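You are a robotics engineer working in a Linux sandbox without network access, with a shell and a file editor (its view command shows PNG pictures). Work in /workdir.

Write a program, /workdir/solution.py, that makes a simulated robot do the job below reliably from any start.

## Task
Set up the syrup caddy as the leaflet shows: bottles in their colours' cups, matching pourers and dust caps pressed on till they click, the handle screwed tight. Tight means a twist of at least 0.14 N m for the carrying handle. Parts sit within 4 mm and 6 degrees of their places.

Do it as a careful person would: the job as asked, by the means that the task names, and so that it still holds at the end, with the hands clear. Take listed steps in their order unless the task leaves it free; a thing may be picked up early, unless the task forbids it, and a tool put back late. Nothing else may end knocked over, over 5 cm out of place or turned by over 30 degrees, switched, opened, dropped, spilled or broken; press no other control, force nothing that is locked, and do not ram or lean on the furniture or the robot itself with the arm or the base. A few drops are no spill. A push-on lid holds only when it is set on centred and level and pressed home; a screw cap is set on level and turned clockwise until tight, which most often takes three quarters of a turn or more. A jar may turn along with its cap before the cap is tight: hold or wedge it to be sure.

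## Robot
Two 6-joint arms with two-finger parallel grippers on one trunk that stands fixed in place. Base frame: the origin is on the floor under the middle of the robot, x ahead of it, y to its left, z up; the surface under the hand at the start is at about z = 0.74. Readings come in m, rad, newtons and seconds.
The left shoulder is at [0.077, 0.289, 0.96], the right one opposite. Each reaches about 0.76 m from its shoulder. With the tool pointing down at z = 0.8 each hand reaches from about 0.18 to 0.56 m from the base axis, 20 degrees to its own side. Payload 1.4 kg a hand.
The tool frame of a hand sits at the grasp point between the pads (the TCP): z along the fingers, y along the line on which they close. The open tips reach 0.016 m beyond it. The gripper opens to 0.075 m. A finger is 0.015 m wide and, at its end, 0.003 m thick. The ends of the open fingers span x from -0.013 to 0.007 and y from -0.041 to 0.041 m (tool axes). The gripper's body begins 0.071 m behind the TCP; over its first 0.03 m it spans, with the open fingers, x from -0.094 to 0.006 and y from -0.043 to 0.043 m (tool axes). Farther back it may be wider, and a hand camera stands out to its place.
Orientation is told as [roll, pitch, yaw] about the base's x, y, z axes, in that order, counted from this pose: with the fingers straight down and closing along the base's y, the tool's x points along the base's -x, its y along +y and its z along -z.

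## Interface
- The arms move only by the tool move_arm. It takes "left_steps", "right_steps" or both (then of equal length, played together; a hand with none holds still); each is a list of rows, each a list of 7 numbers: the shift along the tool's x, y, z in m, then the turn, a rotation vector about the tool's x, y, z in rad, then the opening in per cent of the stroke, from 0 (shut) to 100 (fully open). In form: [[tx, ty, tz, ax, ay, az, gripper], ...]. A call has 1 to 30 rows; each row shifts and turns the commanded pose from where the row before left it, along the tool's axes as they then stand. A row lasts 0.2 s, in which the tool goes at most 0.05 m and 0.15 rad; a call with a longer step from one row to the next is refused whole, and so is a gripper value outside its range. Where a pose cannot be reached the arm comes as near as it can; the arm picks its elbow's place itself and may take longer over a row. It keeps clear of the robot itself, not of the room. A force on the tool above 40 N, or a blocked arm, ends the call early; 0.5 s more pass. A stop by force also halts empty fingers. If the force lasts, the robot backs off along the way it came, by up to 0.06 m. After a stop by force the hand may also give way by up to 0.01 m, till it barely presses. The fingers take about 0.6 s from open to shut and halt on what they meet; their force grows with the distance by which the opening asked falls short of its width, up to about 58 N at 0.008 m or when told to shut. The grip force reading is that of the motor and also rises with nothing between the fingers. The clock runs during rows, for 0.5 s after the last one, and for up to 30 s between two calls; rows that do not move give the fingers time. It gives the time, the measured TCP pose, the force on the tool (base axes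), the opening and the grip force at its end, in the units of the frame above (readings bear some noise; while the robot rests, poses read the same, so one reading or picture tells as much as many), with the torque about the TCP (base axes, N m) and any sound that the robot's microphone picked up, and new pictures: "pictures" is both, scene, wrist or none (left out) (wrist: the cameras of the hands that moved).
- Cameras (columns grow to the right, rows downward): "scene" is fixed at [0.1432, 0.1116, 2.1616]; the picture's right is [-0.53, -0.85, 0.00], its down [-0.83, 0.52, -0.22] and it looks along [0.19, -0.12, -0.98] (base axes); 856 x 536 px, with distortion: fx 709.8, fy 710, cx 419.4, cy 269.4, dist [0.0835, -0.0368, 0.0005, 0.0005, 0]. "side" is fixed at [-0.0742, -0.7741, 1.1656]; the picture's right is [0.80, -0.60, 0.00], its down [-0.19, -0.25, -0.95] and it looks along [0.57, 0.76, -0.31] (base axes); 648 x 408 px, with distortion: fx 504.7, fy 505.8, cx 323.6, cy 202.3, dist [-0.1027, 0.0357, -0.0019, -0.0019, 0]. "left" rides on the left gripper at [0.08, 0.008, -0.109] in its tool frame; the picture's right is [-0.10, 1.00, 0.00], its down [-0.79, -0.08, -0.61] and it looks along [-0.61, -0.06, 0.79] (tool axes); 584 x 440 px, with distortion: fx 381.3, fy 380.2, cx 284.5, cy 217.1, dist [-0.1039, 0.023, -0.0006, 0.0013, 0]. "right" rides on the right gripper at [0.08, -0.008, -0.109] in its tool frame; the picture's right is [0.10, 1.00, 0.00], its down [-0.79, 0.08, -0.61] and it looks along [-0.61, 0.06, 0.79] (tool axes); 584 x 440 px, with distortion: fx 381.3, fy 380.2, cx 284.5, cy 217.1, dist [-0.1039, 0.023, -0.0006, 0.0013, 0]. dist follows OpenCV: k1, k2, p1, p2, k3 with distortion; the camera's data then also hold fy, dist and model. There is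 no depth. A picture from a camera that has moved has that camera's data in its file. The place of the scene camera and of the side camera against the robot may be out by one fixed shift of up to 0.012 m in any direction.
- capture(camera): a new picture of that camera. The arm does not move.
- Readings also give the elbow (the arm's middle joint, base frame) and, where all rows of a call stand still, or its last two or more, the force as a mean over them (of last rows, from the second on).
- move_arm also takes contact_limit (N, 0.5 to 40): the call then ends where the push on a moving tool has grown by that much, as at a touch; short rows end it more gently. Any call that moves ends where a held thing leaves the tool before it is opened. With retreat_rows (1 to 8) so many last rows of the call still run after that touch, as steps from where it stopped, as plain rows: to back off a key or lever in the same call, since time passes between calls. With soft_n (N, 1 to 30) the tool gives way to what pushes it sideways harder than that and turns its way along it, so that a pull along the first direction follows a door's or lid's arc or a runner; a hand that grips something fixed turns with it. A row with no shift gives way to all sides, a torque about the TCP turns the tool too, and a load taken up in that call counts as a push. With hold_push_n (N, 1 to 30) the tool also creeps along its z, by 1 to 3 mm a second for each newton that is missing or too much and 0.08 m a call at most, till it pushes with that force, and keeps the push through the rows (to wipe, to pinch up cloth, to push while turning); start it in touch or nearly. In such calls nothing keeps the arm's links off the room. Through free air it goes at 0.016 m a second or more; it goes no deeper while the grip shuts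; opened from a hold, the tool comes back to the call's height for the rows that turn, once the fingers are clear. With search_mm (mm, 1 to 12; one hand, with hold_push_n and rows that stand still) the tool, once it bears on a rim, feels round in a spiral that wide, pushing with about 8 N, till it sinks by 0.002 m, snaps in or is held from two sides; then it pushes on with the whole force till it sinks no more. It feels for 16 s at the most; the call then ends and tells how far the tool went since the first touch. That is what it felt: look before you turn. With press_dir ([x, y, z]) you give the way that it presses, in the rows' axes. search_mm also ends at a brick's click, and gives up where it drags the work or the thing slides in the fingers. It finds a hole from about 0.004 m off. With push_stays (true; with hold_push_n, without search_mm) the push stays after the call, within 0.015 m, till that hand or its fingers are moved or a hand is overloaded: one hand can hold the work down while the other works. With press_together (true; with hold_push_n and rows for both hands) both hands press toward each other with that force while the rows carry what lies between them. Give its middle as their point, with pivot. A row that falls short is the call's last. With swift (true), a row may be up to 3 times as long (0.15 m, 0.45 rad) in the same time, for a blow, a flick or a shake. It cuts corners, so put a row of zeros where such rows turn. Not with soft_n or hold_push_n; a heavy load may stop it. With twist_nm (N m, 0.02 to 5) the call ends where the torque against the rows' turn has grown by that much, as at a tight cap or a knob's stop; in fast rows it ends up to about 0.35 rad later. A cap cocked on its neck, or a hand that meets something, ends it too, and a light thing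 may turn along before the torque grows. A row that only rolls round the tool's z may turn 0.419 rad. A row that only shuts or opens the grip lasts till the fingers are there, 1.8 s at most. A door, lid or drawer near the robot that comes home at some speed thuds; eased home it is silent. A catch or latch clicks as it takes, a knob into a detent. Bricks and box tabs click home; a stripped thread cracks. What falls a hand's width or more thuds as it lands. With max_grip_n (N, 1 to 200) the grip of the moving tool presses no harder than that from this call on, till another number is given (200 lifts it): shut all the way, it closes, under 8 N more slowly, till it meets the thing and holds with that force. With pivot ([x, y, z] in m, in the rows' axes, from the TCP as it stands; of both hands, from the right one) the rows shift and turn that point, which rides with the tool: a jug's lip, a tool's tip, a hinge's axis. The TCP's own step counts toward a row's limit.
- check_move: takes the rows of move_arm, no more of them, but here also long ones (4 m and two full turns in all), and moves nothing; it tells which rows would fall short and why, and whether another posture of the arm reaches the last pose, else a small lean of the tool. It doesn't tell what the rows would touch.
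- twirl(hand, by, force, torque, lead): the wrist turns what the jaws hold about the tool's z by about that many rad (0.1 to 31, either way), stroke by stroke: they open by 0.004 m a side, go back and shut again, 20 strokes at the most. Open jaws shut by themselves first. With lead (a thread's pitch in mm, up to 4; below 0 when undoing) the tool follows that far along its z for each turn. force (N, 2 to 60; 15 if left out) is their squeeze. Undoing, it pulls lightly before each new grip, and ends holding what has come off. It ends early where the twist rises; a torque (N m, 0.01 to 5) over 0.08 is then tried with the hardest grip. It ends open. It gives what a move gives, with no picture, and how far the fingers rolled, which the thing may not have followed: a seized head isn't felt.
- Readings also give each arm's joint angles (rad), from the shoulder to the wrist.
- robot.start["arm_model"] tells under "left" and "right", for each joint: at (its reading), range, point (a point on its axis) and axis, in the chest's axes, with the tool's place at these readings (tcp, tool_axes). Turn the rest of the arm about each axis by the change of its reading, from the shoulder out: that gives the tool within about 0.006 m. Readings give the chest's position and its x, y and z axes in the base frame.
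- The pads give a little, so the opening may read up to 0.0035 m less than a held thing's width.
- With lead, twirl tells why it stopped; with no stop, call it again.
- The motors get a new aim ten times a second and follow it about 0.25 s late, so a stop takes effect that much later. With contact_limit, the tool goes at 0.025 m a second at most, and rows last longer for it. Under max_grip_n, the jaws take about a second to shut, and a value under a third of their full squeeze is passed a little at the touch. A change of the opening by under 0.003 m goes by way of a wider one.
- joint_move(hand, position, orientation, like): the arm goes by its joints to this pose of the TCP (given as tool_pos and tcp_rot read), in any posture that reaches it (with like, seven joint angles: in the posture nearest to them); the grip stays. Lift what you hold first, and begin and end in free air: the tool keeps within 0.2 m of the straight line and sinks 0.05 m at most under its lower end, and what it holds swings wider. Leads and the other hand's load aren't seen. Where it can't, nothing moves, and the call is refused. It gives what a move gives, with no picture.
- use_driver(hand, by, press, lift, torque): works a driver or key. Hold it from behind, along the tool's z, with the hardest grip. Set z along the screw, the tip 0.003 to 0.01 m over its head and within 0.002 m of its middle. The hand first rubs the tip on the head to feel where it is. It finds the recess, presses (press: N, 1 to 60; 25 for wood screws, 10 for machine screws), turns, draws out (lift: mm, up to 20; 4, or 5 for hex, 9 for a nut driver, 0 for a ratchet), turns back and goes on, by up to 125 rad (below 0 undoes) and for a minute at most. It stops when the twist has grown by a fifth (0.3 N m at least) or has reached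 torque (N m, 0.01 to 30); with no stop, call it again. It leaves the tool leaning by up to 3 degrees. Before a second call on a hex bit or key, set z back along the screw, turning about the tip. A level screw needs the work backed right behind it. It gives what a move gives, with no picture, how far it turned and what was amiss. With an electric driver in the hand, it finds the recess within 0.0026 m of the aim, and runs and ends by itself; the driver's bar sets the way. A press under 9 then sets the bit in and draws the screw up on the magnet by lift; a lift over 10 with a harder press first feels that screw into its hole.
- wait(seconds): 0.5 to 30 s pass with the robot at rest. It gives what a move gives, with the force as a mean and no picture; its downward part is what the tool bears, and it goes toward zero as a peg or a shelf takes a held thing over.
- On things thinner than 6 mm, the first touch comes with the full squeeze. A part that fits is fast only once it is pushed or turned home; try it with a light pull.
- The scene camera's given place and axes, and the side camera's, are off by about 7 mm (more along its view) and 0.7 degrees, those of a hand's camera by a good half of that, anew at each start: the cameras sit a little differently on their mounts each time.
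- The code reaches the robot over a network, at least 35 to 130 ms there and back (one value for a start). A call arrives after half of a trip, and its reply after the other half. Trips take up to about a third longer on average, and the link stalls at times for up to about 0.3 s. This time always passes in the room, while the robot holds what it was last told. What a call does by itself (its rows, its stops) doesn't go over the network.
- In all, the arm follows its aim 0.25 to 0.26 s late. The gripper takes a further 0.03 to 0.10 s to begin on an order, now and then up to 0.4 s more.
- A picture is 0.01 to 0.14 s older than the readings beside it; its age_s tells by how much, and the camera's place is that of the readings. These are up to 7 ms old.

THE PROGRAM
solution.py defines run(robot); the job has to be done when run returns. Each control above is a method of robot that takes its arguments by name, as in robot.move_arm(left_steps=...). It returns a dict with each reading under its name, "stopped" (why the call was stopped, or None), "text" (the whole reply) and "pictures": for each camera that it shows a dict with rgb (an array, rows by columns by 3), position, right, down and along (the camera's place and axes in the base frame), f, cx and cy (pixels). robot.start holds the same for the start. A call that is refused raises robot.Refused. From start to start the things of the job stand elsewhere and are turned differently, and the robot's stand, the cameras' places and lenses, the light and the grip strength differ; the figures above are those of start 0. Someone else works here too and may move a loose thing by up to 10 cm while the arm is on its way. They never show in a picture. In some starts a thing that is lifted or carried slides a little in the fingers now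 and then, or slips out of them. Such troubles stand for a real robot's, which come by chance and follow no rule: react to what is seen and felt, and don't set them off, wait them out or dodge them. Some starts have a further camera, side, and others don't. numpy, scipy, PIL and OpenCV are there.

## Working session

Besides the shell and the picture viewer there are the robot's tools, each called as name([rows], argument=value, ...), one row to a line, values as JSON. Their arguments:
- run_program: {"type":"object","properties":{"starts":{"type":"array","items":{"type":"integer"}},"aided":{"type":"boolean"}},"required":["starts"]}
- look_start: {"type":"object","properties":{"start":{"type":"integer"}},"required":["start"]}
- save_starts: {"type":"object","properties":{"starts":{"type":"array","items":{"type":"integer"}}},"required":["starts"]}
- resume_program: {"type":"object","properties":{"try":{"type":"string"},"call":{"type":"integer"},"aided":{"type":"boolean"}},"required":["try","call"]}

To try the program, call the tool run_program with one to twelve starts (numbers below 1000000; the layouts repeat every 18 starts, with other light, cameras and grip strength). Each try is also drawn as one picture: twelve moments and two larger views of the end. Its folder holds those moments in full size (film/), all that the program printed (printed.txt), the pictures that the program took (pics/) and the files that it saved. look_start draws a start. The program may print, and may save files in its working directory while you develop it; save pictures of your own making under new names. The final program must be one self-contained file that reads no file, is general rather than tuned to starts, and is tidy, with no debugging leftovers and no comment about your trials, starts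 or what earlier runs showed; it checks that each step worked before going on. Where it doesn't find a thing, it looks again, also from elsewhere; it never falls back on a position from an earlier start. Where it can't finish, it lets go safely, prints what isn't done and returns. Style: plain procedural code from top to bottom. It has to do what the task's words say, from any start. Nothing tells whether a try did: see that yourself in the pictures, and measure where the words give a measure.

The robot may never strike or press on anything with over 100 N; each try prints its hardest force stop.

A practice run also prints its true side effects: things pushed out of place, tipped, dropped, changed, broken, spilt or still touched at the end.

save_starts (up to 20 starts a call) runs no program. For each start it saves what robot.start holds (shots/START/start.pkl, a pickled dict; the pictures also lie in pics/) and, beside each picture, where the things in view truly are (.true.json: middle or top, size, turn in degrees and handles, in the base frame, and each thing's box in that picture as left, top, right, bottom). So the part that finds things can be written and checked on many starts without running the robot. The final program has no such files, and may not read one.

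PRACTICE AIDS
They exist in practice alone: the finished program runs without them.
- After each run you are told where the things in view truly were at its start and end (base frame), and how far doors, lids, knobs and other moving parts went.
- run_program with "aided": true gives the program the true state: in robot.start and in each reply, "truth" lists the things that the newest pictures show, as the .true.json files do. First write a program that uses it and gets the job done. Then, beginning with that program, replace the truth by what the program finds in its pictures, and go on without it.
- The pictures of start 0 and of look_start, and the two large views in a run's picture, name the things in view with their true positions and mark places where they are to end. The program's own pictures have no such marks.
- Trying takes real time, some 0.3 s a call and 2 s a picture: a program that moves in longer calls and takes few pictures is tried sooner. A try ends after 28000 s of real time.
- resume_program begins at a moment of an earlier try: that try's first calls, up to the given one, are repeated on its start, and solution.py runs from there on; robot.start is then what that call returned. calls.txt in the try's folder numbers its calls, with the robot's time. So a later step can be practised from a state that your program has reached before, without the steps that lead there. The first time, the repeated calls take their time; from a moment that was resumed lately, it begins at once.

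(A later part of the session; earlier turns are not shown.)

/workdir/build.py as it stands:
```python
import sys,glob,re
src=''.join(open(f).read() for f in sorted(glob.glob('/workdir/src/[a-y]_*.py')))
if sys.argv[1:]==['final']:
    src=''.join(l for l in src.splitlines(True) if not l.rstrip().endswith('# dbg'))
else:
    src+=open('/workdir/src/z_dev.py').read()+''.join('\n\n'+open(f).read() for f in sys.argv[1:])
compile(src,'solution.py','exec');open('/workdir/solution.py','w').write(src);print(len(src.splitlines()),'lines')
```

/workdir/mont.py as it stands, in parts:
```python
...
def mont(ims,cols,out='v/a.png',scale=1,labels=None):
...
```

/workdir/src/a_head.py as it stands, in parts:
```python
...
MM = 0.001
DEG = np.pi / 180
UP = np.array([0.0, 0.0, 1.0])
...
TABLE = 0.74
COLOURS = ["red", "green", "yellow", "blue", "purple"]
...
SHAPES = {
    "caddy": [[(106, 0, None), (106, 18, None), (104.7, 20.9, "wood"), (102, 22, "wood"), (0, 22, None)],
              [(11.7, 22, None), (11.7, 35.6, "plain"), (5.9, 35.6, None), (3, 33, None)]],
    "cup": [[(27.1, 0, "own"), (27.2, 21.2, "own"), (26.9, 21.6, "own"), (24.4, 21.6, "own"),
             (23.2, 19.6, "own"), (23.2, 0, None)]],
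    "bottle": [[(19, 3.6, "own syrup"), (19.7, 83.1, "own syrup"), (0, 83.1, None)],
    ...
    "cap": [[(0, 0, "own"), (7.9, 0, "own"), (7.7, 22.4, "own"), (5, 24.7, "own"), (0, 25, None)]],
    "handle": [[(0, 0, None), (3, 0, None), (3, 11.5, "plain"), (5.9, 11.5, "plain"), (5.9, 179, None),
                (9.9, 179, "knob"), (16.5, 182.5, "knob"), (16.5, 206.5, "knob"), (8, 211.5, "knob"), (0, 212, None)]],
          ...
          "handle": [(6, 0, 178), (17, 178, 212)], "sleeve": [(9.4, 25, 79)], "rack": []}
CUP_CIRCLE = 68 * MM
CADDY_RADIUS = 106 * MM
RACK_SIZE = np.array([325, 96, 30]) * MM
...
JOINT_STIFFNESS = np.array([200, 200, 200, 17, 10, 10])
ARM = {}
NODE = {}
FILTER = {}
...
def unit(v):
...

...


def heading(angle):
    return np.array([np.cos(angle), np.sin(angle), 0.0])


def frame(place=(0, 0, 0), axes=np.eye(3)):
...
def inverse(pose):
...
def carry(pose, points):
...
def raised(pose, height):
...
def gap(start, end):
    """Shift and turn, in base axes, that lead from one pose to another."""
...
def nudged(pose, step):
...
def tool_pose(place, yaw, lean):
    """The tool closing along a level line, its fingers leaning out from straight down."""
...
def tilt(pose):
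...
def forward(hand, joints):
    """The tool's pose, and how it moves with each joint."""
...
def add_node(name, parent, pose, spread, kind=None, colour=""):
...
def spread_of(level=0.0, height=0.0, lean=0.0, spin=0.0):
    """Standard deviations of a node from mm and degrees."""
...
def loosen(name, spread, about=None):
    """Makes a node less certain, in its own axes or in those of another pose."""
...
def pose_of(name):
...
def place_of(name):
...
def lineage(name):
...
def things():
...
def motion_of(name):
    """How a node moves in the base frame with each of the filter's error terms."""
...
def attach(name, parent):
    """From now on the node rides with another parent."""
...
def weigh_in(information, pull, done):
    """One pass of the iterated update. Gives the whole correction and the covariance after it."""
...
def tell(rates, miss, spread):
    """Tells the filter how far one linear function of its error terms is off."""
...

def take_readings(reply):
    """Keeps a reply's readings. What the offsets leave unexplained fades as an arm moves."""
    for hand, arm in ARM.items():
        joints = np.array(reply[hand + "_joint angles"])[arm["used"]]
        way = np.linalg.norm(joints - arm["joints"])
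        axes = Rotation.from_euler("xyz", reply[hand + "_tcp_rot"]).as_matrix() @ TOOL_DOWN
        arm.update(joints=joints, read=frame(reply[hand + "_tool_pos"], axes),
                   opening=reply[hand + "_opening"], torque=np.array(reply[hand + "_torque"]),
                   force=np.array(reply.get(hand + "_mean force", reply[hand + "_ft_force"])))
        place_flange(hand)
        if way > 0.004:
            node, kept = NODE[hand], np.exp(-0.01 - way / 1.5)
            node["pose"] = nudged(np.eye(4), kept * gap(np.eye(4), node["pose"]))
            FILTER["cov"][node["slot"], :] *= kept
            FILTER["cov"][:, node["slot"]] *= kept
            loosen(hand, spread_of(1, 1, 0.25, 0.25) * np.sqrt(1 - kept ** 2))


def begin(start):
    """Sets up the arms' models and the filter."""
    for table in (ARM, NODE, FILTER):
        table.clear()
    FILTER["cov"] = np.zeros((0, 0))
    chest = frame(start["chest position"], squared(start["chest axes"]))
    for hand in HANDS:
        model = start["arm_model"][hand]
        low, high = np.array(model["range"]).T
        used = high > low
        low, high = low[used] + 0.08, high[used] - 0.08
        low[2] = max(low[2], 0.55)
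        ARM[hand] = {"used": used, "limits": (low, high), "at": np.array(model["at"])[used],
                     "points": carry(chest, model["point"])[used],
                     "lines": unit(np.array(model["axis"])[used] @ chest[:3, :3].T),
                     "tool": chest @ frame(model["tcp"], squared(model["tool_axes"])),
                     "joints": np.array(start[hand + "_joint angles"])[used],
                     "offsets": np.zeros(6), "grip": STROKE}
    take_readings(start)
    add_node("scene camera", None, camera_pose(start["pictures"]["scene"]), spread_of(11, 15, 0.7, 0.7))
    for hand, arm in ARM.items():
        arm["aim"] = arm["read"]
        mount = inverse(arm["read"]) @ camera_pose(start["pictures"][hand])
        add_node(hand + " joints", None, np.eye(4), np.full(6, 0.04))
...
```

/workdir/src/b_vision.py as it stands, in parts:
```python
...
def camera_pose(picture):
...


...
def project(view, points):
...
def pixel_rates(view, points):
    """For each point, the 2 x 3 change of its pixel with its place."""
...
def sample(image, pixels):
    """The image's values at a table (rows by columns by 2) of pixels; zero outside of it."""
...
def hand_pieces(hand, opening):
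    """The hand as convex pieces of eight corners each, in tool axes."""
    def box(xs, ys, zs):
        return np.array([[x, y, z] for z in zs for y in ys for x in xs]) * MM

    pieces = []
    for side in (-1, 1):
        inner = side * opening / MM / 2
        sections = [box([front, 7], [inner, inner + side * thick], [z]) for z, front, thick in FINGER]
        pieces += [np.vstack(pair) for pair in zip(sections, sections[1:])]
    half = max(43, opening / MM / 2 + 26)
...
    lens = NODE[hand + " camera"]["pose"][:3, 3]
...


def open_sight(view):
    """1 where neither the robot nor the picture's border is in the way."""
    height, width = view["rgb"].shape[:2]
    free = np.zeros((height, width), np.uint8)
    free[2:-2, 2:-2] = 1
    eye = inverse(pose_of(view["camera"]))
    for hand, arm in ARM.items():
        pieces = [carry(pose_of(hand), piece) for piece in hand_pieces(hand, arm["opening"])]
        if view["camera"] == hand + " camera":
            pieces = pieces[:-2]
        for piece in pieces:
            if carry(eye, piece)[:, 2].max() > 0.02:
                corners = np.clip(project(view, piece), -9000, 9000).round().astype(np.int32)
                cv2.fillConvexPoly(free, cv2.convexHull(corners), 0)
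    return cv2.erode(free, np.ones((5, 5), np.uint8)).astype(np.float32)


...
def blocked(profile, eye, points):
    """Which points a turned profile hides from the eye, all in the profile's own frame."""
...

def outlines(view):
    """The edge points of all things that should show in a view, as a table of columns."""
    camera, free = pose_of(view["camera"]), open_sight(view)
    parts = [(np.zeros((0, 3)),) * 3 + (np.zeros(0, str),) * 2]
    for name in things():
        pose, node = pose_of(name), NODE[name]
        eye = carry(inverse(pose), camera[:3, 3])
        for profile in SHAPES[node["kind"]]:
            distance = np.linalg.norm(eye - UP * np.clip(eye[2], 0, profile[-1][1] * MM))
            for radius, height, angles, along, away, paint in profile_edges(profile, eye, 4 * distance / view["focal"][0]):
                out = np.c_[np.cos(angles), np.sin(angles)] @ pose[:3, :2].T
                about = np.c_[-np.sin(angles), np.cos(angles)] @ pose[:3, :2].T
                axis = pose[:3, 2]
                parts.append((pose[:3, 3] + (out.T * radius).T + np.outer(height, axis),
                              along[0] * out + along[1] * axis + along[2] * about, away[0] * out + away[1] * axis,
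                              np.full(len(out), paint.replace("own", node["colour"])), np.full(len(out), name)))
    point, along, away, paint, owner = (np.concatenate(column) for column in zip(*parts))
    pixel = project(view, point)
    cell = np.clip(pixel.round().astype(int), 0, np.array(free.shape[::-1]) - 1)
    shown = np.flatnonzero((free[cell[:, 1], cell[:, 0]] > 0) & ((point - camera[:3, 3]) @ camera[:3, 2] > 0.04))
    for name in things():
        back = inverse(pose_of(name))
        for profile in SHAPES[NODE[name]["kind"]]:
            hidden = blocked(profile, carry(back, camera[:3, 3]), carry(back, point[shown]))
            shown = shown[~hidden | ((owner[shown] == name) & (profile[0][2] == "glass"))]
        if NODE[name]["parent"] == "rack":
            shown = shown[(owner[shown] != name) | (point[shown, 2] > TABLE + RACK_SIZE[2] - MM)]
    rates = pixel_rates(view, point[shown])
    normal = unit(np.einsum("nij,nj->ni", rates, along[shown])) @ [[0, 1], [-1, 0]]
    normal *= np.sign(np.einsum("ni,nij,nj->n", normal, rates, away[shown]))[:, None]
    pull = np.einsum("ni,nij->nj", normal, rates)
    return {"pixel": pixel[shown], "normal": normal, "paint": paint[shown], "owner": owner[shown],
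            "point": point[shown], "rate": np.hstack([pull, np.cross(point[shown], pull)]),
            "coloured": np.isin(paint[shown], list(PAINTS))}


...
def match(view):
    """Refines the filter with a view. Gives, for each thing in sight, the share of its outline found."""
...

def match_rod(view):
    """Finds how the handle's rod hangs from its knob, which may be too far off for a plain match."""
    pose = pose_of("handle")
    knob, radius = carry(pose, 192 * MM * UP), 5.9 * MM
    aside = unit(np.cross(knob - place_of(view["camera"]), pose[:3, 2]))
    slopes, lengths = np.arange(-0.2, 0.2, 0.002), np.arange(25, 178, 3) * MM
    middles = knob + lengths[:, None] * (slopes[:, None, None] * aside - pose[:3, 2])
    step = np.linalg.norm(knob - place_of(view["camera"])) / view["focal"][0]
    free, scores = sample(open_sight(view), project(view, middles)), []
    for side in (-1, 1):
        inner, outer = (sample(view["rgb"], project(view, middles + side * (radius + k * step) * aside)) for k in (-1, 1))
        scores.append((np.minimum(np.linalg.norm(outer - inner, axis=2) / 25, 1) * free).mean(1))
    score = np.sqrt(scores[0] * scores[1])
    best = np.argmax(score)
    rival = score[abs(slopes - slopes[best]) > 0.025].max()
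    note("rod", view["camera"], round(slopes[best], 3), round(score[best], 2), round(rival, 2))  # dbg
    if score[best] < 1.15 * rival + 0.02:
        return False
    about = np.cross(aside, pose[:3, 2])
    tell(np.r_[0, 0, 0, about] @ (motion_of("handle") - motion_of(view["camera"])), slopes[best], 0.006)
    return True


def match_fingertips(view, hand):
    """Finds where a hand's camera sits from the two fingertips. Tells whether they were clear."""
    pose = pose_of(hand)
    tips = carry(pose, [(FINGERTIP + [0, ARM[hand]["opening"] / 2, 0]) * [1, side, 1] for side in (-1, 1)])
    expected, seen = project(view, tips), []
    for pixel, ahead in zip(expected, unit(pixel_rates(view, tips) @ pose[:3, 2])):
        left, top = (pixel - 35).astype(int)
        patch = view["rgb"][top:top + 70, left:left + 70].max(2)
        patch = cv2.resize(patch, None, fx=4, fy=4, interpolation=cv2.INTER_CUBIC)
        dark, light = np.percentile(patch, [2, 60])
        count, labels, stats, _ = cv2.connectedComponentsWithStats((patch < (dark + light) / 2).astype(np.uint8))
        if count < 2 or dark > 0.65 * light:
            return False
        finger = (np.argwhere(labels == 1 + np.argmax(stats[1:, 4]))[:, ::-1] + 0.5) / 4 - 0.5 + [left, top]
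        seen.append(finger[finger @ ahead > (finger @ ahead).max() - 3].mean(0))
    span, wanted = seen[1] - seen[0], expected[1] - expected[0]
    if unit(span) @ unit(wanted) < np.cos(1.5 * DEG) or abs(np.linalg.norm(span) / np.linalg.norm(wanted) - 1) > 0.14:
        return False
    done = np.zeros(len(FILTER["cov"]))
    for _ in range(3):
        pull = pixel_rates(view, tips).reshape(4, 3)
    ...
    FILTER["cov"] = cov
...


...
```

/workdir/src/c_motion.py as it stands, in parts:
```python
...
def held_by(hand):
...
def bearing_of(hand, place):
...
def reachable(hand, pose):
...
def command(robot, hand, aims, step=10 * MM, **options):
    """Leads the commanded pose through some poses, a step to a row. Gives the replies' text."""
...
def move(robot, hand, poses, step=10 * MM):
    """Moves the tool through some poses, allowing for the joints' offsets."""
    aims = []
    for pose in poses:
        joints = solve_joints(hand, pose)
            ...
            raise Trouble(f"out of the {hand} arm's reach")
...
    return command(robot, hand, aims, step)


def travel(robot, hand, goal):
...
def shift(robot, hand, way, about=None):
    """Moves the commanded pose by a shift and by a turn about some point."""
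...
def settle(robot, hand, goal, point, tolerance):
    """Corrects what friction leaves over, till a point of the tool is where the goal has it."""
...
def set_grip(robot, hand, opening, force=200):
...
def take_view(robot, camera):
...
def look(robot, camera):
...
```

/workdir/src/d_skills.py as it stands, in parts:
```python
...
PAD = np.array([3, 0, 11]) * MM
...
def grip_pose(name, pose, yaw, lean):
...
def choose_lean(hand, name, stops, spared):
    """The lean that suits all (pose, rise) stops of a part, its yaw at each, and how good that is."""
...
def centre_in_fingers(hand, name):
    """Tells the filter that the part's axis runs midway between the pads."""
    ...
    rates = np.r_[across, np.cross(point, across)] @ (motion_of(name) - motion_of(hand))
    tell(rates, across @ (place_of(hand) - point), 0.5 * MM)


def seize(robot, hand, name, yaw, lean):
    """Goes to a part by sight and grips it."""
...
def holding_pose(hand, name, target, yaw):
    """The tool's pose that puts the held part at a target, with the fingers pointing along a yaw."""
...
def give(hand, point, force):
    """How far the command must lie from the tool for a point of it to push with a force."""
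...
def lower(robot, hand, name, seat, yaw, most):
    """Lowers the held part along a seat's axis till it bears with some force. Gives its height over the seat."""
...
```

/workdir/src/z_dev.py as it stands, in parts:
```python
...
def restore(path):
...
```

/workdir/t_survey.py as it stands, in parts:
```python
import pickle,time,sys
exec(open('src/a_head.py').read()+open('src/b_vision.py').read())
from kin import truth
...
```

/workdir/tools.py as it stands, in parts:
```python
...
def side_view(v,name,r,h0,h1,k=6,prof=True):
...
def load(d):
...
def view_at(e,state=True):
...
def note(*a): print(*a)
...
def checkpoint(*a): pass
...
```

View /workdir/v/a.png

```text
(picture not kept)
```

```bash
cd /workdir && python3 - <<'E'
s=open('src/b_vision.py').read()
a=s.index('    pieces += [box([-94, 8], [-half');b=s.index('def open_sight')
s=s[:a]+'''    pieces += [box([-94, 8], [-half, half], [-75, -64]), box([-94, 8], [-43, 43], [-98, -75]),
               box([-76, -12], [-31, 31], [-230, -98])]
    lens = NODE[hand + " camera"]["pose"][:3, 3]
    return pieces + [box([-95, 0], [-6, 6], [-20, 0]) + lens, box([-12, 22], [-14, 14], [-24, 12]) + lens]


'''+s[b:]
s=s.replace('''    axes = np.array([picture["right"], picture["down"], picture["along"]]).T
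    return frame(picture["position"], Rotation.from_matrix(axes).as_matrix())''','''    return frame(picture["position"], squared([picture["right"], picture["down"], picture["along"]]))''')
open('src/b_vision.py','w').write(s)
s=open('src/a_head.py').read()
s=s.replace('''def heading(angle):''','''def squared(axes):
    """The rotation nearest to three rounded axes."""
    return Rotation.from_matrix(np.transpose(axes)).as_matrix()


def heading(angle):''')
s=s.replace('np.array(start["chest axes"]).T','squared(start["chest axes"])').replace('np.array(model["tool_axes"]).T','squared(model["tool_axes"])')
open('src/a_head.py','w').write(s)
E
grep -c "def match_rod\|def tell(" src/*.py
cat > exp5.py <<'E'
def experiment(robot):
    restore("/workdir/runs/007_start0/cp_597.bin"); take_readings(robot.start)
    H = "handle"; hand = "right"; arm = ARM[hand]
    c = place_of("caddy")
    gaps = [np.arctan2(*(place_of(k + " cup") - c)[1::-1]) for k in COLOURS]
    yaw = min(gaps, key=lambda a: abs(a + 50 * DEG))
    travel(robot, "left", tool_pose(c - .17 * heading(yaw) + .10 * UP, yaw, 25 * DEG))
    look(robot, "left")
    seat = lambda: pose_of("caddy") @ frame(24.1 * MM * UP)
    lean, yaws, score = choose_lean(hand, H, [(pose_of(H), 100 * MM), (seat(), 100 * MM)], lineage(H))
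    seize(robot, hand, H, yaws[0], lean)
    attach(H, hand)
    start = pose_of(hand)
    for k in range(1, 6):
        shift(robot, hand, gap(pose_of(hand), raised(start, 19 * k * MM)))
        note("lift", (gap(start, pose_of(hand)) * 1e3).round(1), arm["force"], arm["opening"])
    loosen(H, spread_of(1, .7, 4), pose_of(H) @ frame(.19 * UP)); centre_in_fingers(hand, H)
    v = take_view(robot, hand); match_rod(v); match(v)
    travel(robot, hand, holding_pose(hand, H, raised(seat(), 70 * MM), yaws[1]))
    for up in (70, 40, 18):
        move(robot, hand, [holding_pose(hand, H, raised(seat(), up * MM), yaws[1])])
        for cam in ("left", "right"):
            v = take_view(robot, cam)
            if up == 70: match_rod(v)
            match(v); note(cam, (carry(inverse(seat()), place_of(H)) * 1e3).round(1), tilt(pose_of(H)) / DEG)
    checkpoint("above nut")
    settle(robot, hand, holding_pose(hand, H, raised(seat(), 14 * MM), yaws[1]), NODE[H]["pose"][:3, 3], 0.7 * MM)
    lower(robot, hand, H, seat(), yaws[1], 5)
    look(robot, "left"); note((carry(inverse(seat()), place_of(H)) * 1e3).round(1))
    checkpoint("in nut")
    b = bearing_of(hand, c); now = yaws[1]
    for stroke in range(12):
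        while now > b - 50 * DEG:
            now -= 15 * DEG
            h = carry(inverse(seat()), place_of(H))[2]
            goal = holding_pose(hand, H, raised(seat(), h - 1 * MM), now)
            move(robot, hand, [nudged(goal, give(hand, goal[:3, 3], -2 * UP))], 30 * MM)
            note("turn", round(now / DEG), (carry(inverse(seat()), carry(pose_of(H), .19 * UP)) * 1e3 - [0, 0, 190]).round(1), "tilt %.1f" % (tilt(pose_of(H)) / DEG), arm["force"], arm["torque"], arm["opening"])
            if arm["torque"][2] > 0.5: break
        tight = arm["torque"][2] > 0.5
        command(robot, hand, [arm["read"]])
        attach(H, "caddy"); set_grip(robot, hand, 50 * MM)
        add_node(H, "caddy", frame(NODE[H]["pose"][2, 3] * UP), spread_of(1, 1.5, 2))
        now = b + 48 * DEG
        move(robot, hand, [grip_pose(H, pose_of(H), a, 25 * DEG) for a in (b - 40 * DEG, b, now)], 35 * MM)
        look(robot, "right"); look(robot, "left")
        note("STROKE", stroke, (carry(inverse(seat()), place_of(H)) * 1e3).round(1), tilt(pose_of(H)) / DEG)
        if tight: break
        settle(robot, hand, grip_pose(H, pose_of(H), now, 25 * DEG), PAD, 1 * MM)
        set_grip(robot, hand, 0); attach(H, hand)
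    checkpoint("tight")
E
python3 build.py exp5.py
```

```text
src/a_head.py:1
src/b_vision.py:1
src/c_motion.py:0
src/d_skills.py:0
src/z_dev.py:0
1235 lines
```

resume_program(try="007_start0", call=597, aided=true)

```text
start 0: the program ran to its end; ended at 742 s after 47 calls; force stops 0; side effects: none; picture: runs/008_start0/film.png
truly, at the start (base frame, m): syrup caddy base middle [0.588, 0.07, 0.762], turned -91.0 degrees; red syrup bottle middle [0.475, 0.231, 0.801], turned -84.0 degrees; green syrup bottle middle [0.622, 0.26, 0.801], turned -94.0 degrees; yellow syrup bottle middle [0.468, 0.339, 0.801], turned -102.0 degrees; blue syrup bottle middle [0.552, 0.223, 0.801], turned -91.0 degrees; purple syrup bottle middle [0.664, 0.351, 0.801], turned -118.0 degrees; red pourer middle [0.538, -0.252, 0.785], turned -78.0 degrees; red dust cap middle [0.511, -0.364, 0.782], turned -78.0 degrees; green pourer middle [0.56, -0.354, 0.785], turned -78.0 degrees; green dust cap middle [0.479, -0.211, 0.782], turned -78.0 degrees; yellow pourer middle [0.517, -0.15, 0.785], turned -78.0 degrees; yellow dust cap middle [0.5, -0.313, 0.782], turned -78.0 degrees; blue pourer middle [0.527, -0.201, 0.785], turned -78.0 degrees; blue dust cap middle [0.468, -0.16, 0.782], turned -78.0 degrees; purple pourer middle [0.549, -0.303, 0.785], turned -78.0 degrees; purple dust cap middle [0.489, -0.262, 0.782], turned -78.0 degrees
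truly, at the end (base frame, m): syrup caddy base middle [0.41, 0.009, 0.762], turned -86.0 degrees; red syrup bottle middle [0.338, 0.004, 0.824], turned -121.0 degrees; green syrup bottle middle [0.394, -0.056, 0.823], turned -107.0 degrees; yellow syrup bottle middle [0.468, -0.026, 0.823], turned -146.0 degrees; blue syrup bottle middle [0.462, 0.054, 0.823], turned -112.0 degrees; purple syrup bottle middle [0.385, 0.073, 0.823], turned -175.0 degrees; red pourer middle [0.332, 0.003, 0.9], turned -37.0 degrees; red dust cap middle [0.33, 0.003, 0.929], turned -26.0 degrees; green pourer middle [0.394, -0.056, 0.899], turned -25.0 degrees; green dust cap middle [0.394, -0.056, 0.928], turned -54.0 degrees; yellow pourer middle [0.468, -0.026, 0.899], turned -65.0 degrees; yellow dust cap middle [0.468, -0.026, 0.928], turned -43.0 degrees; blue pourer middle [0.462, 0.054, 0.899], turned -48.0 degrees; blue dust cap middle [0.462, 0.054, 0.928], turned -56.0 degrees; purple pourer middle [0.385, 0.073, 0.899], turned -34.0 degrees; purple dust cap middle [0.385, 0.073, 0.928], turned -35.0 degrees
```

```bash
cd /workdir && cut -c1-170 runs/008_start0/notes.txt | grep -v "^  File\|^    "; python3 mont.py 3 0.9 $(ls runs/008_start0/pics/*.png | tail -7 | sed -n '1p;3,7p')
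```

```text
597 way left 30.5 [array([0.27 , 0.097, 0.84 ])]
599    look left  0.4s pBot8 rBot7 yBot7 Cad7 gCup8 pCup5 rCup9 yCup7
599 lean handle (35, array([-12.,  41.]), np.float64(15.9))
599 way right 28.1 [array([ 0.541, -0.405,  1.016])]
601    look right 0.2s Han8
601    TRUTH 
603    look right 0.2s Han4
603    TRUTH 
606 settled 3 [-0.2 -0.1 -0.8  0.3  3.   1. ]
607 gripped handle 0.0329 [ 0.  -0.8  0.5 -1.5 -0.6 -2.2]
608 lift [ 0.3 -0.8 17.3 -0.4 -0.1 -1.9] [-0.6 -1.2 -2.5] 0.0329
609 lift [ 0.6 -0.  40.6 -0.4  1.8  0.1] [-2.2  0.7 -1.8] 0.0329
610 lift [ 0.3 -0.4 57.1 -1.7 -2.1 -1.9] [-1.3  0.7 -2.8] 0.0329
611 lift [-0.7  1.4 75.6 -1.   2.6  0.1] [-1.9  0.1 -1.9] 0.0329
612 lift [-2.7 -0.8 92.4  0.6 11.4 -3.8] [-1.7  1.4 -3.1] 0.0329
613 rod right camera -0.01 0.45 0.1
613    look right 0.2s Han3
613 way right 1.2 [array([ 0.42 , -0.38 ,  1.158]), array([ 0.373, -0.03 ,  1.158]), array([0.41 , 0.003, 1.033])]
616 rod left camera -0.044 0.15 0.11
616    look left  0.3s pBot7 rBot7 yBot6 Cad8 gCup6 pCup5 rCup8 yCup8 Han7
616 left [-8.   1.4 65.6] 0.6525263141497362
617 rod right camera -0.002 0.43 0.25
617    look right 0.2s pCap9 yCap9 Han3 bPou9 pPou8
617 right [-8.3  2.3 65.9] 0.7753280421146321
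619    look left  0.3s pBot7 rBot8 yBot6 Cad8 gCup6 pCup5 rCup8 yCup7 Han2
619 left [-12.5   2.5  32.7] 1.1856651016620643
620    look right 0.3s bBot2 bCap9 pCap9 rCap8 yCap9 Han3 pPou8 yPou9
620 right [-12.4   2.2  32.5] 1.1748462474622332
622    look left  0.3s pBot7 rBot7 yBot6 Cad5 gCup6 pCup5 rCup8 yCup8 Han3
622 left [-13.3   2.1  11.5] 1.5010945806506344
623    look right 0.3s bBot5 pBot6 gCap9 pCap9 rCap9 yCap9 Han3 bPou9 pPou8 yPou9
623 right [-13.4   2.1  11.5] 1.6085897601307555
623 CHECKPOINT above nut
630 settled 6 [-1.2 -0.7 -0.4  0.9  4.8 -2.5]
631   lower [-0.1 -0.5 13.1] tilt 0.0 F [ 0.1 -1.6 -0.9] lag [  5.1   2.5   5.2   8.7 -17.3   0.1] 0.0329
632   lower [-1.1 -0.9 11.2] tilt 0.0 F [ 0.3 -1.6  0.3] lag [  5.1   3.3   5.6  10.1 -19.3   0.8] 0.0329
633   lower [-0.8  0.2 10.8] tilt 0.0 F [ 0.7 -2.   4.5] lag [  6.1   3.4   4.5   8.4 -17.4  -1.4] 0.0329
634   lower [-1.5 -0.2 10.2] tilt 0.0 F [-0.6 -1.5  6.4] lag [ 4.   1.7  0.3 -6.8 -1.3 -0.8] 0.0329
635    look left  0.3s pBot7 rBot8 yBot6 Cad7 gCup7 pCup6 rCup9 yCup7 Han1
635 [-1.6 -0.2 10.2]
635 CHECKPOINT in nut
636 turn 26 [-2.4  2.7  9.5] tilt 0.3 [-2.  -2.4  6. ] [-0.14  0.11  0.02] 0.0329
637 turn 11 [-2.   1.9  9.6] tilt 0.4 [-1.2  0.3  8.1] [-0.1   0.23 -0.01] 0.0329
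638 turn -4 [-1.8  2.1  9.9] tilt 0.4 [-1.9 -1.5  7.6] [-0.04  0.15  0.04] 0.0329
639    !! None ['right hand out of reach, approached as far as the arm can: row 3 (row 3: the arm would meet the other arm; short by 0.001 m and 0.07 rad)']
639 turn -19 [-0.4  2.3 10. ] tilt 0.0 [-2.3 -5.3  6. ] [ 0.79 -0.2   0.73] 0.0329
643    look right 0.4s bBot5 pBot6 rBot0 Cad6 bCap9 gCap9 pCap9 rCap0 yCap9 pCup2 Han0 bPou8 pPou8 rPou0
644    look left  0.3s pBot7 rBot1 yBot5 Cad4 gCup0 pCup7 rCup5 yCup4 Han3
644 STROKE 0 [-0.   0.3  9.5] 0.5886804133224688
644 CHECKPOINT tight
644 END real 64 s cpu 6 s
```

View /workdir/v/a.png

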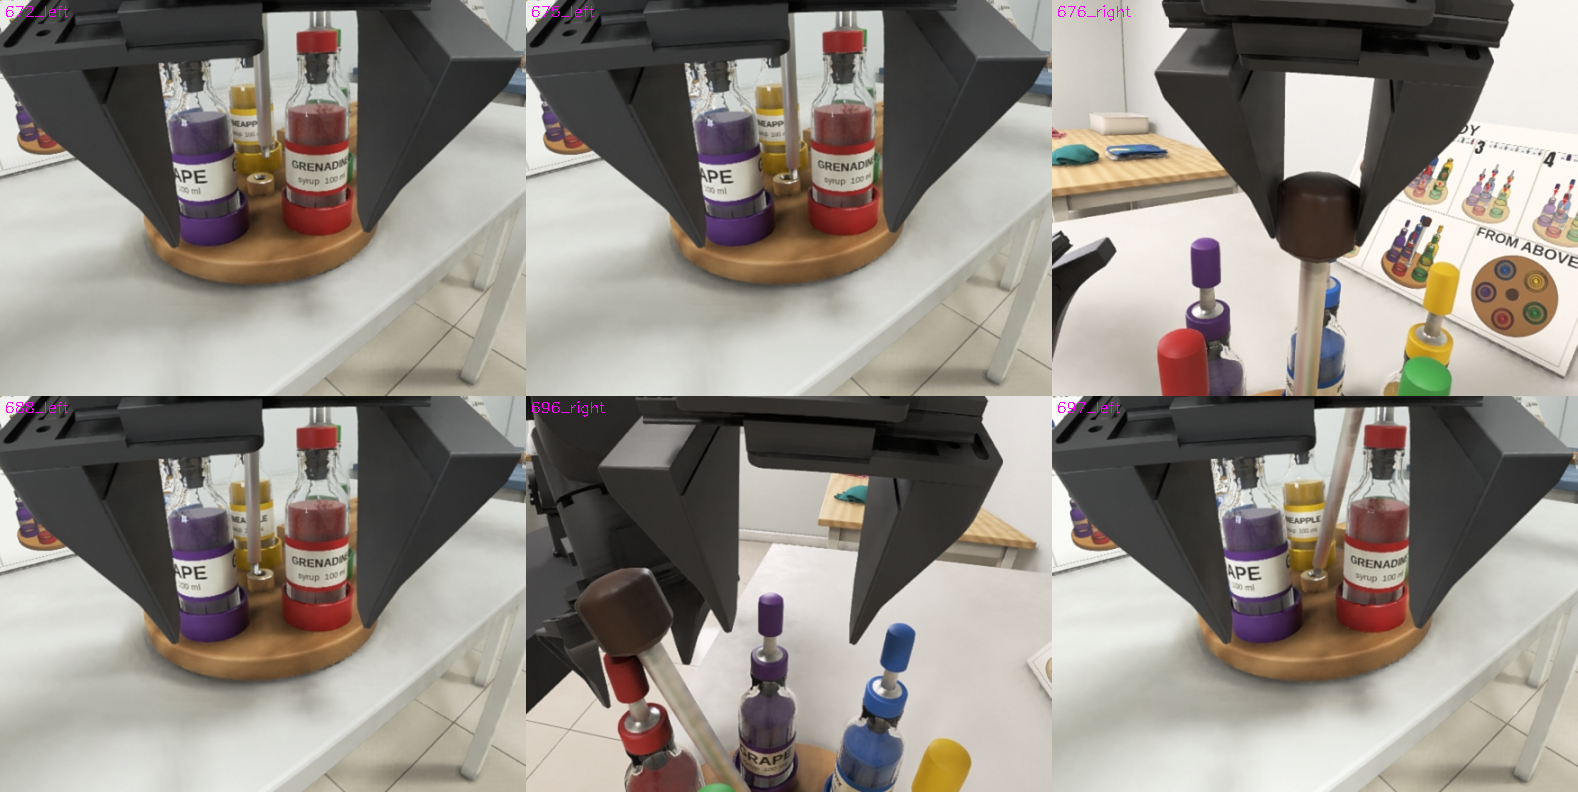

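```bash
cd /workdir && cat > t8.py <<'E'
exec(open('/workdir/tools.py').read())
L=load(sys.argv[1]);sv=[]
for n in map(int,sys.argv[2:]):
    v=view_at(L[n]);match(v);sv.append(side_view(v,'caddy',20,20,65,9,False))
mont(sv,min(4,len(sv)),labels=sys.argv[2:])
E
python3 t8.py 008_start0 599 622 635 644
```

```text
(no output)
```

View /workdir/v/a.png

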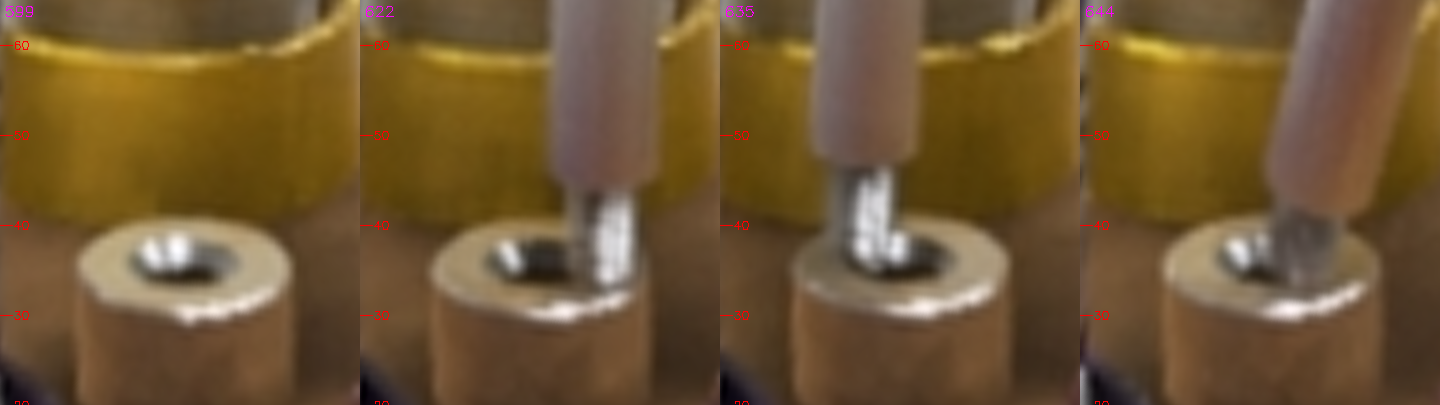

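```bash
cd /workdir && python3 - <<'E'
s=open('src/b_vision.py').read()
a=s.index('def match_rod(');b=s.index('def match_fingertips(')
s=s[:a]+'''def match_rod(view, empty=None):
    """Refines the filter with the two edges of the handle's rod. Tells whether they were clear.

    A view from the same place without the rod, if given, takes the background out.
    """
    pose, eye = pose_of("handle"), place_of(view["camera"])
    heights = np.arange(15, 170, 3) * MM
    axis = carry(pose, np.outer(heights, UP))
    shown = in_sight(view, axis, "handle")
    if shown.sum() < 12:
        return False
    heights, axis, aside = heights[shown], axis[shown], unit(np.cross(pose[:3, 3] - eye, pose[:3, 2]))
    step, radius = 0.2 * MM, SHAPES["handle"][0][3][0] * MM
    strip = sample(view["rgb"] - (0 if empty is None else empty["rgb"] * np.median(view["rgb"] / (empty["rgb"] + 1e-3))),
                   project(view, axis[:, None] + np.arange(-200, 201)[:, None] * step * aside))
    change = np.linalg.norm(gaussian_filter1d(gaussian_filter1d(strip, 2, axis=1, order=1), 0.7, axis=0), axis=2)
    change = change / (change + 6)
    ends = np.stack(np.meshgrid(np.arange(-130, 131), np.arange(-90, 91)), -1).reshape(-1, 2)
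    share = (heights - heights[0]) / np.ptp(heights)
    middles = 200 + ends @ [1 - share, share]
    scores = [change[np.arange(len(axis)), (middles + side * radius / step).round().astype(int)].mean(1) for side in (-1, 1)]
    score = np.sqrt(scores[0] * scores[1])
    best = np.argmax(score)
    rival = score[abs(ends - ends[best]).min(1) * step > 2 * MM].max()
    note("rod", view["camera"], (ends[best] * step * 1e3).round(1), (heights[[0, -1]] * 1e3).round(), round(score[best], 2), round(rival, 2))  # dbg
    if score[best] < 1.15 * rival + 0.02:
        return False
    moves = motion_of("handle") - motion_of(view["camera"])
    tell([np.r_[aside, np.cross(point, aside)] @ moves for point in axis[[0, -1]]], ends[best] * step, 0.25 * MM)
    return True


'''+s[b:]
a=s.index('    pixel = project(view, point)\n');b=s.index('    rates = pixel_rates(view, point[shown])')
s=s[:a]+'''    shown = in_sight(view, point, owner)
'''+s[b:]
s=s.replace('{"pixel": pixel[shown],','{"pixel": project(view, point[shown]),')
s=s.replace('''    camera, free = pose_of(view["camera"]), open_sight(view)
    parts =''','''    camera = pose_of(view["camera"])
    parts =''')
s=s.replace('''def outlines(view):''','''def in_sight(view, points, owners):
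    """Which points of some things are in the picture with nothing in front of them."""
    camera, free, owners = pose_of(view["camera"]), open_sight(view), np.broadcast_to(owners, len(points))
    cell = np.clip(project(view, points).round().astype(int), 0, np.array(free.shape[::-1]) - 1)
    shown = (free[cell[:, 1], cell[:, 0]] > 0) & ((points - camera[:3, 3]) @ camera[:3, 2] > 0.04)
    for name in things():
        back = inverse(pose_of(name))
        for profile in SHAPES[NODE[name]["kind"]]:
            tried = shown & ((owners != name) | (profile[0][2] != "glass"))
            shown[tried] = ~blocked(profile, carry(back, camera[:3, 3]), carry(back, points[tried]))
        if NODE[name]["parent"] in ("rack", "sleeve"):
            shown &= (owners != name) | (points[:, 2] > TABLE + RACK_SIZE[2] - MM)
    return shown


def outlines(view):''')
open('src/b_vision.py','w').write(s)
s=open('src/a_head.py').read()
a=s.index('def tell(');b=s.index('def take_readings(')
s=s[:a]+'''def tell(rates, misses, spread):
    """Tells the filter how far some linear functions of its error terms are off."""
    rates = np.array(rates) / spread
    FILTER["cov"] = weigh_in(rates.T @ rates, rates.T @ misses / spread, np.zeros(rates.shape[1]))[1]


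'''+s[b:]
s=s.replace('(3, 0, None), (3, 11.5, "plain")','(3.9, 0, None), (3.9, 11.5, None)').replace('(3, 33, None)','(4, 33.6, None)')
s=s.replace('CUP_CIRCLE =','WEIGHTS = {"bottle": 2.2, "handle": 2.2}\nCUP_CIRCLE =')
open('src/a_head.py','w').write(s)
s=open('src/d_skills.py').read()
s=s.replace('tell(rates, across @ (place_of(hand) - point), 0.5 * MM)','tell([rates], [across @ (place_of(hand) - point)], 0.5 * MM)')
open('src/d_skills.py','w').write(s)
s=open('src/c_motion.py').read()
s=s.replace('''    aims = []
    for pose in poses:''','''    aims, weight = [], sum(WEIGHTS.get(NODE[name]["kind"], 0) for name in held_by(hand))
    for pose in poses:''').replace('''aims.append(forward(hand, joints)[0])''','''aims.append(forward(hand, joints + weight * forward(hand, joints)[1][2] / JOINT_STIFFNESS)[0])''')
s=s.replace("allowing for the joints' offsets.","allowing for the joints' offsets and for its load.")
open('src/c_motion.py','w').write(s)
E
cat > t7.py <<'E'
exec(open('/workdir/tools.py').read())
L=load('008_start0')
e=view_at(L[599])
for n in (613,616,617,619,620,622,623,635):
    v=view_at(L[n]);print(n,end=' ');t=time.time();match_rod(v,e if 'left' in v['camera'] else None)
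    if 'left' in v['camera']: v=view_at(L[n]);match_rod(v)
print(time.time()-t)
c=place_of('caddy');b=bearing_of('right',c)
for lean in (10,15,20,25,35,45):
    ok=[s for s in range(-130,131,5) if reachable('right',tool_pose(c+.24*UP,b+s*DEG,lean*DEG))];print(lean,ok[:1],ok[-1:])
E
python3 t7.py
```

```text
613 616 617 619 620 622 623 635 0.026723623275756836
10 [] []
15 [-25] [25]
20 [-55] [55]
25 [-60] [60]
35 [-70] [70]
45 [-70] [70]
```

```bash
cd /workdir && python3 - <<'E'
s=open('src/b_vision.py').read()
s=s.replace('''    axis = carry(pose, np.outer(heights, UP))
    shown = in_sight(view, axis, "handle")
    if shown.sum() < 12:
        return False
    heights, axis, aside = heights[shown], axis[shown], unit(np.cross(pose[:3, 3] - eye, pose[:3, 2]))
    step, radius = 0.2 * MM, SHAPES["handle"][0][3][0] * MM
''','''    axis, aside = carry(pose, np.outer(heights, UP)), unit(np.cross(pose[:3, 3] - eye, pose[:3, 2]))
    step, radius = 0.2 * MM, SHAPES["handle"][0][3][0] * MM
    shown = in_sight(view, axis + (radius + MM) * aside, "handle") & in_sight(view, axis - (radius + MM) * aside, "handle")
    if shown.sum() < 12:
        return False
    heights, axis = heights[shown], axis[shown]
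''')
open('src/b_vision.py','w').write(s)
E
python3 t7.py | head -13
```

```text
613 rod right camera [-0.6  0. ] [102. 168.] 0.66 0.28
616 617 rod right camera [ 0.2 -0.2] [105. 168.] 0.68 0.42
619 rod left camera [-4.8 -3.4] [15. 69.] 0.56 0.41
rod left camera [-5.  -3.4] [15. 69.] 0.6 0.47
620 rod right camera [0. 0.] [105. 168.] 0.73 0.54
622 rod left camera [-4.8 -2.4] [15. 90.] 0.54 0.34
rod left camera [-4.6 -2.4] [15. 90.] 0.58 0.43
623 rod right camera [0. 0.] [105. 168.] 0.71 0.55
635 rod left camera [-5.6 -2.4] [15. 93.] 0.51 0.32
rod left camera [-5.6 -2.4] [15. 93.] 0.53 0.48
0.09689569473266602
10 [] []
15 [-25] [25]
```

```bash
cd /workdir && sed -i 's/(5.9, 11.5, "plain")/(5.9, 11.5, None)/' src/a_head.py && python3 - <<'E'
s=open('exp5.py').read()
a=s.index('    travel(robot, hand, holding_pose(hand, H, raised(seat(), 70')
s=s[:a].replace('    look(robot, "left")\n','    empty = take_view(robot, "left"); match(empty)\n')+'''    travel(robot, hand, holding_pose(hand, H, raised(seat(), 40 * MM), yaws[1]))
    b = bearing_of(hand, c)
    for up, now in ((40, b), (24, b), (24, b + 62 * DEG), (15, b + 62 * DEG)):
        shift(robot, hand, gap(pose_of(hand), holding_pose(hand, H, raised(seat(), up * MM), now)))
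        for cam in ("right", "left"):
            v = take_view(robot, cam)
            match(v); match_rod(v, empty if cam == "left" else None); note(cam, (carry(inverse(seat()), place_of(H)) * 1e3).round(1), tilt(pose_of(H)) / DEG)
    checkpoint("above nut")
    settle(robot, hand, holding_pose(hand, H, raised(seat(), 13.5 * MM), now), NODE[H]["pose"][:3, 3], 0.7 * MM)
    lower(robot, hand, H, seat(), now, 4)
    v = take_view(robot, "left"); match(v); match_rod(v, empty); note((carry(inverse(seat()), place_of(H)) * 1e3).round(1))
    checkpoint("in nut")
'''
open('exp5.py','w').write(s)
E
python3 build.py exp5.py
```

```text
1231 lines
```

resume_program(try="007_start0", call=597)

```text
start 0: the program ran to its end; ended at 746 s after 44 calls; force stops 0; side effects: syrup handle is still touched; picture: runs/009_start0/film.png
truly, at the start (base frame, m): syrup caddy base middle [0.588, 0.07, 0.762], turned -91.0 degrees; red syrup bottle middle [0.475, 0.231, 0.801], turned -84.0 degrees; green syrup bottle middle [0.622, 0.26, 0.801], turned -94.0 degrees; yellow syrup bottle middle [0.468, 0.339, 0.801], turned -102.0 degrees; blue syrup bottle middle [0.552, 0.223, 0.801], turned -91.0 degrees; purple syrup bottle middle [0.664, 0.351, 0.801], turned -118.0 degrees; red pourer middle [0.538, -0.252, 0.785], turned -78.0 degrees; red dust cap middle [0.511, -0.364, 0.782], turned -78.0 degrees; green pourer middle [0.56, -0.354, 0.785], turned -78.0 degrees; green dust cap middle [0.479, -0.211, 0.782], turned -78.0 degrees; yellow pourer middle [0.517, -0.15, 0.785], turned -78.0 degrees; yellow dust cap middle [0.5, -0.313, 0.782], turned -78.0 degrees; blue pourer middle [0.527, -0.201, 0.785], turned -78.0 degrees; blue dust cap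 middle [0.468, -0.16, 0.782], turned -78.0 degrees; purple pourer middle [0.549, -0.303, 0.785], turned -78.0 degrees; purple dust cap middle [0.489, -0.262, 0.782], turned -78.0 degrees
truly, at the end (base frame, m): syrup caddy base middle [0.41, 0.009, 0.762], turned -86.0 degrees; red syrup bottle middle [0.342, 0.006, 0.823], turned -120.0 degrees; green syrup bottle middle [0.394, -0.056, 0.823], turned -107.0 degrees; yellow syrup bottle middle [0.468, -0.026, 0.823], turned -146.0 degrees; blue syrup bottle middle [0.462, 0.054, 0.823], turned -112.0 degrees; purple syrup bottle middle [0.385, 0.073, 0.823], turned -175.0 degrees; red pourer middle [0.342, 0.006, 0.899], turned -35.0 degrees; red dust cap middle [0.342, 0.006, 0.928], turned -24.0 degrees; green pourer middle [0.394, -0.056, 0.899], turned -25.0 degrees; green dust cap middle [0.394, -0.056, 0.928], turned -54.0 degrees; yellow pourer middle [0.468, -0.026, 0.899], turned -65.0 degrees; yellow dust cap middle [0.468, -0.026, 0.928], turned -43.0 degrees; blue pourer middle [0.462, 0.054, 0.899], turned -48.0 degrees; blue dust cap middle [0.462, 0.054, 0.928], turned -56.0 degrees; purple pourer middle [0.385, 0.073, 0.899], turned -34.0 degrees; purple dust cap middle [0.385, 0.073, 0.928], turned -35.0 degrees
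```

```bash
cd /workdir && cut -c1-170 runs/009_start0/notes.txt | grep -v "^  File\|^    \|look" | tail -n +13; python3 t8.py 009_start0 $(grep "look left" runs/009_start0/notes.txt | tail -4 | cut -d' ' -f1)
```

```text
611 rod right camera [-0.2  0.2] [102. 168.] 0.68 0.3
611 way right 0.3 [array([ 0.412, -0.377,  1.158]), array([ 0.343, -0.055,  1.158]), array([0.412, 0.004, 1.002])]
615 rod right camera [0. 0.] [102. 168.] 0.75 0.54
615 right [ 0.1  2.2 39.4] 0.0
616 rod left camera [0.6 0. ] [15. 66.] 0.58 0.38
616 left [-0.6  2.2 39.3] 0.29457212782871944
618 rod right camera [0. 0.] [102. 168.] 0.71 0.5
618 right [-4.5  1.1 21.8] 0.6904889722571935
619 rod left camera [ 0.  -0.2] [15. 84.] 0.55 0.36
619 left [-4.5  1.1 21.6] 0.7842294398361895
623 rod right camera [0. 0.] [102. 168.] 0.61 0.47
623 right [ 4.1 -6.4 24.4] 1.5565607456774957
624 rod left camera [-0.8 -0.2] [15. 78.] 0.52 0.45
624 left [ 4.1 -6.5 24.4] 1.5569258404203987
626 rod right camera [0. 0.] [102. 168.] 0.65 0.49
626 right [-2.4 -1.1 12.1] 0.788863700992959
627 rod left camera [-0.8 -0.4] [15. 93.] 0.55 0.34
627 left [-1.9 -0.8 12. ] 0.5789662339147499
627 CHECKPOINT above nut
632 settled 5 [ 0.4  0.4 -0.5  0.2 -2.6  2.7]
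633   lower [-0.9 -0.3 12.4] tilt 0.1 F [ 0.8 -0.4  0.2] lag [1.1 0.4 3.4 1.3 2.8 8.7] 0.0327
634   lower [-1.9 -0.6 10.1] tilt 0.4 F [0.2 0.1 0.1] lag [ 0.9  1.1  4.2  4.1 -2.1 10.6] 0.0327
635   lower [-0.6  0.1  5.9] tilt 0.0 F [5.8 2.6 0.5] lag [1.7 0.5 6.9 4.3 1.9 7.3] 0.0327
636   lower [-1.   0.5  5.7] tilt 0.0 F [ 4.1  1.9 -0.6] lag [2.1 0.4 6.1 5.5 0.3 5.3] 0.0327
637   lower [-0.7  0.5  5.7] tilt 0.0 F [3.8 2.1 1.6] lag [2.5 0.2 5.2 6.4 0.3 9.5] 0.0327
638   lower [-0.3  0.3  5.3] tilt 0.0 F [4.2 1.9 3.7] lag [ 2.6  0.2  4.6  6.1  0.5 13.6] 0.0327
639   lower [-0.2 -0.   4.8] tilt 0.0 F [-0.8  0.1  0.5] lag [  2.5  -2.1   1.4 -10.6   2.1  14.6] 0.0327
640   lower [-0.6 -0.3  4.5] tilt 0.0 F [1.8 0.6 5.7] lag [  2.5  -1.7   0.7 -10.3   1.6  18.1] 0.0327
641 rod left camera [-0.4 -0.4] [15. 99.] 0.54 0.35
641 [-0.2 -0.2  4.5]
641 CHECKPOINT in nut
641 END real 59 s cpu 6 s
```

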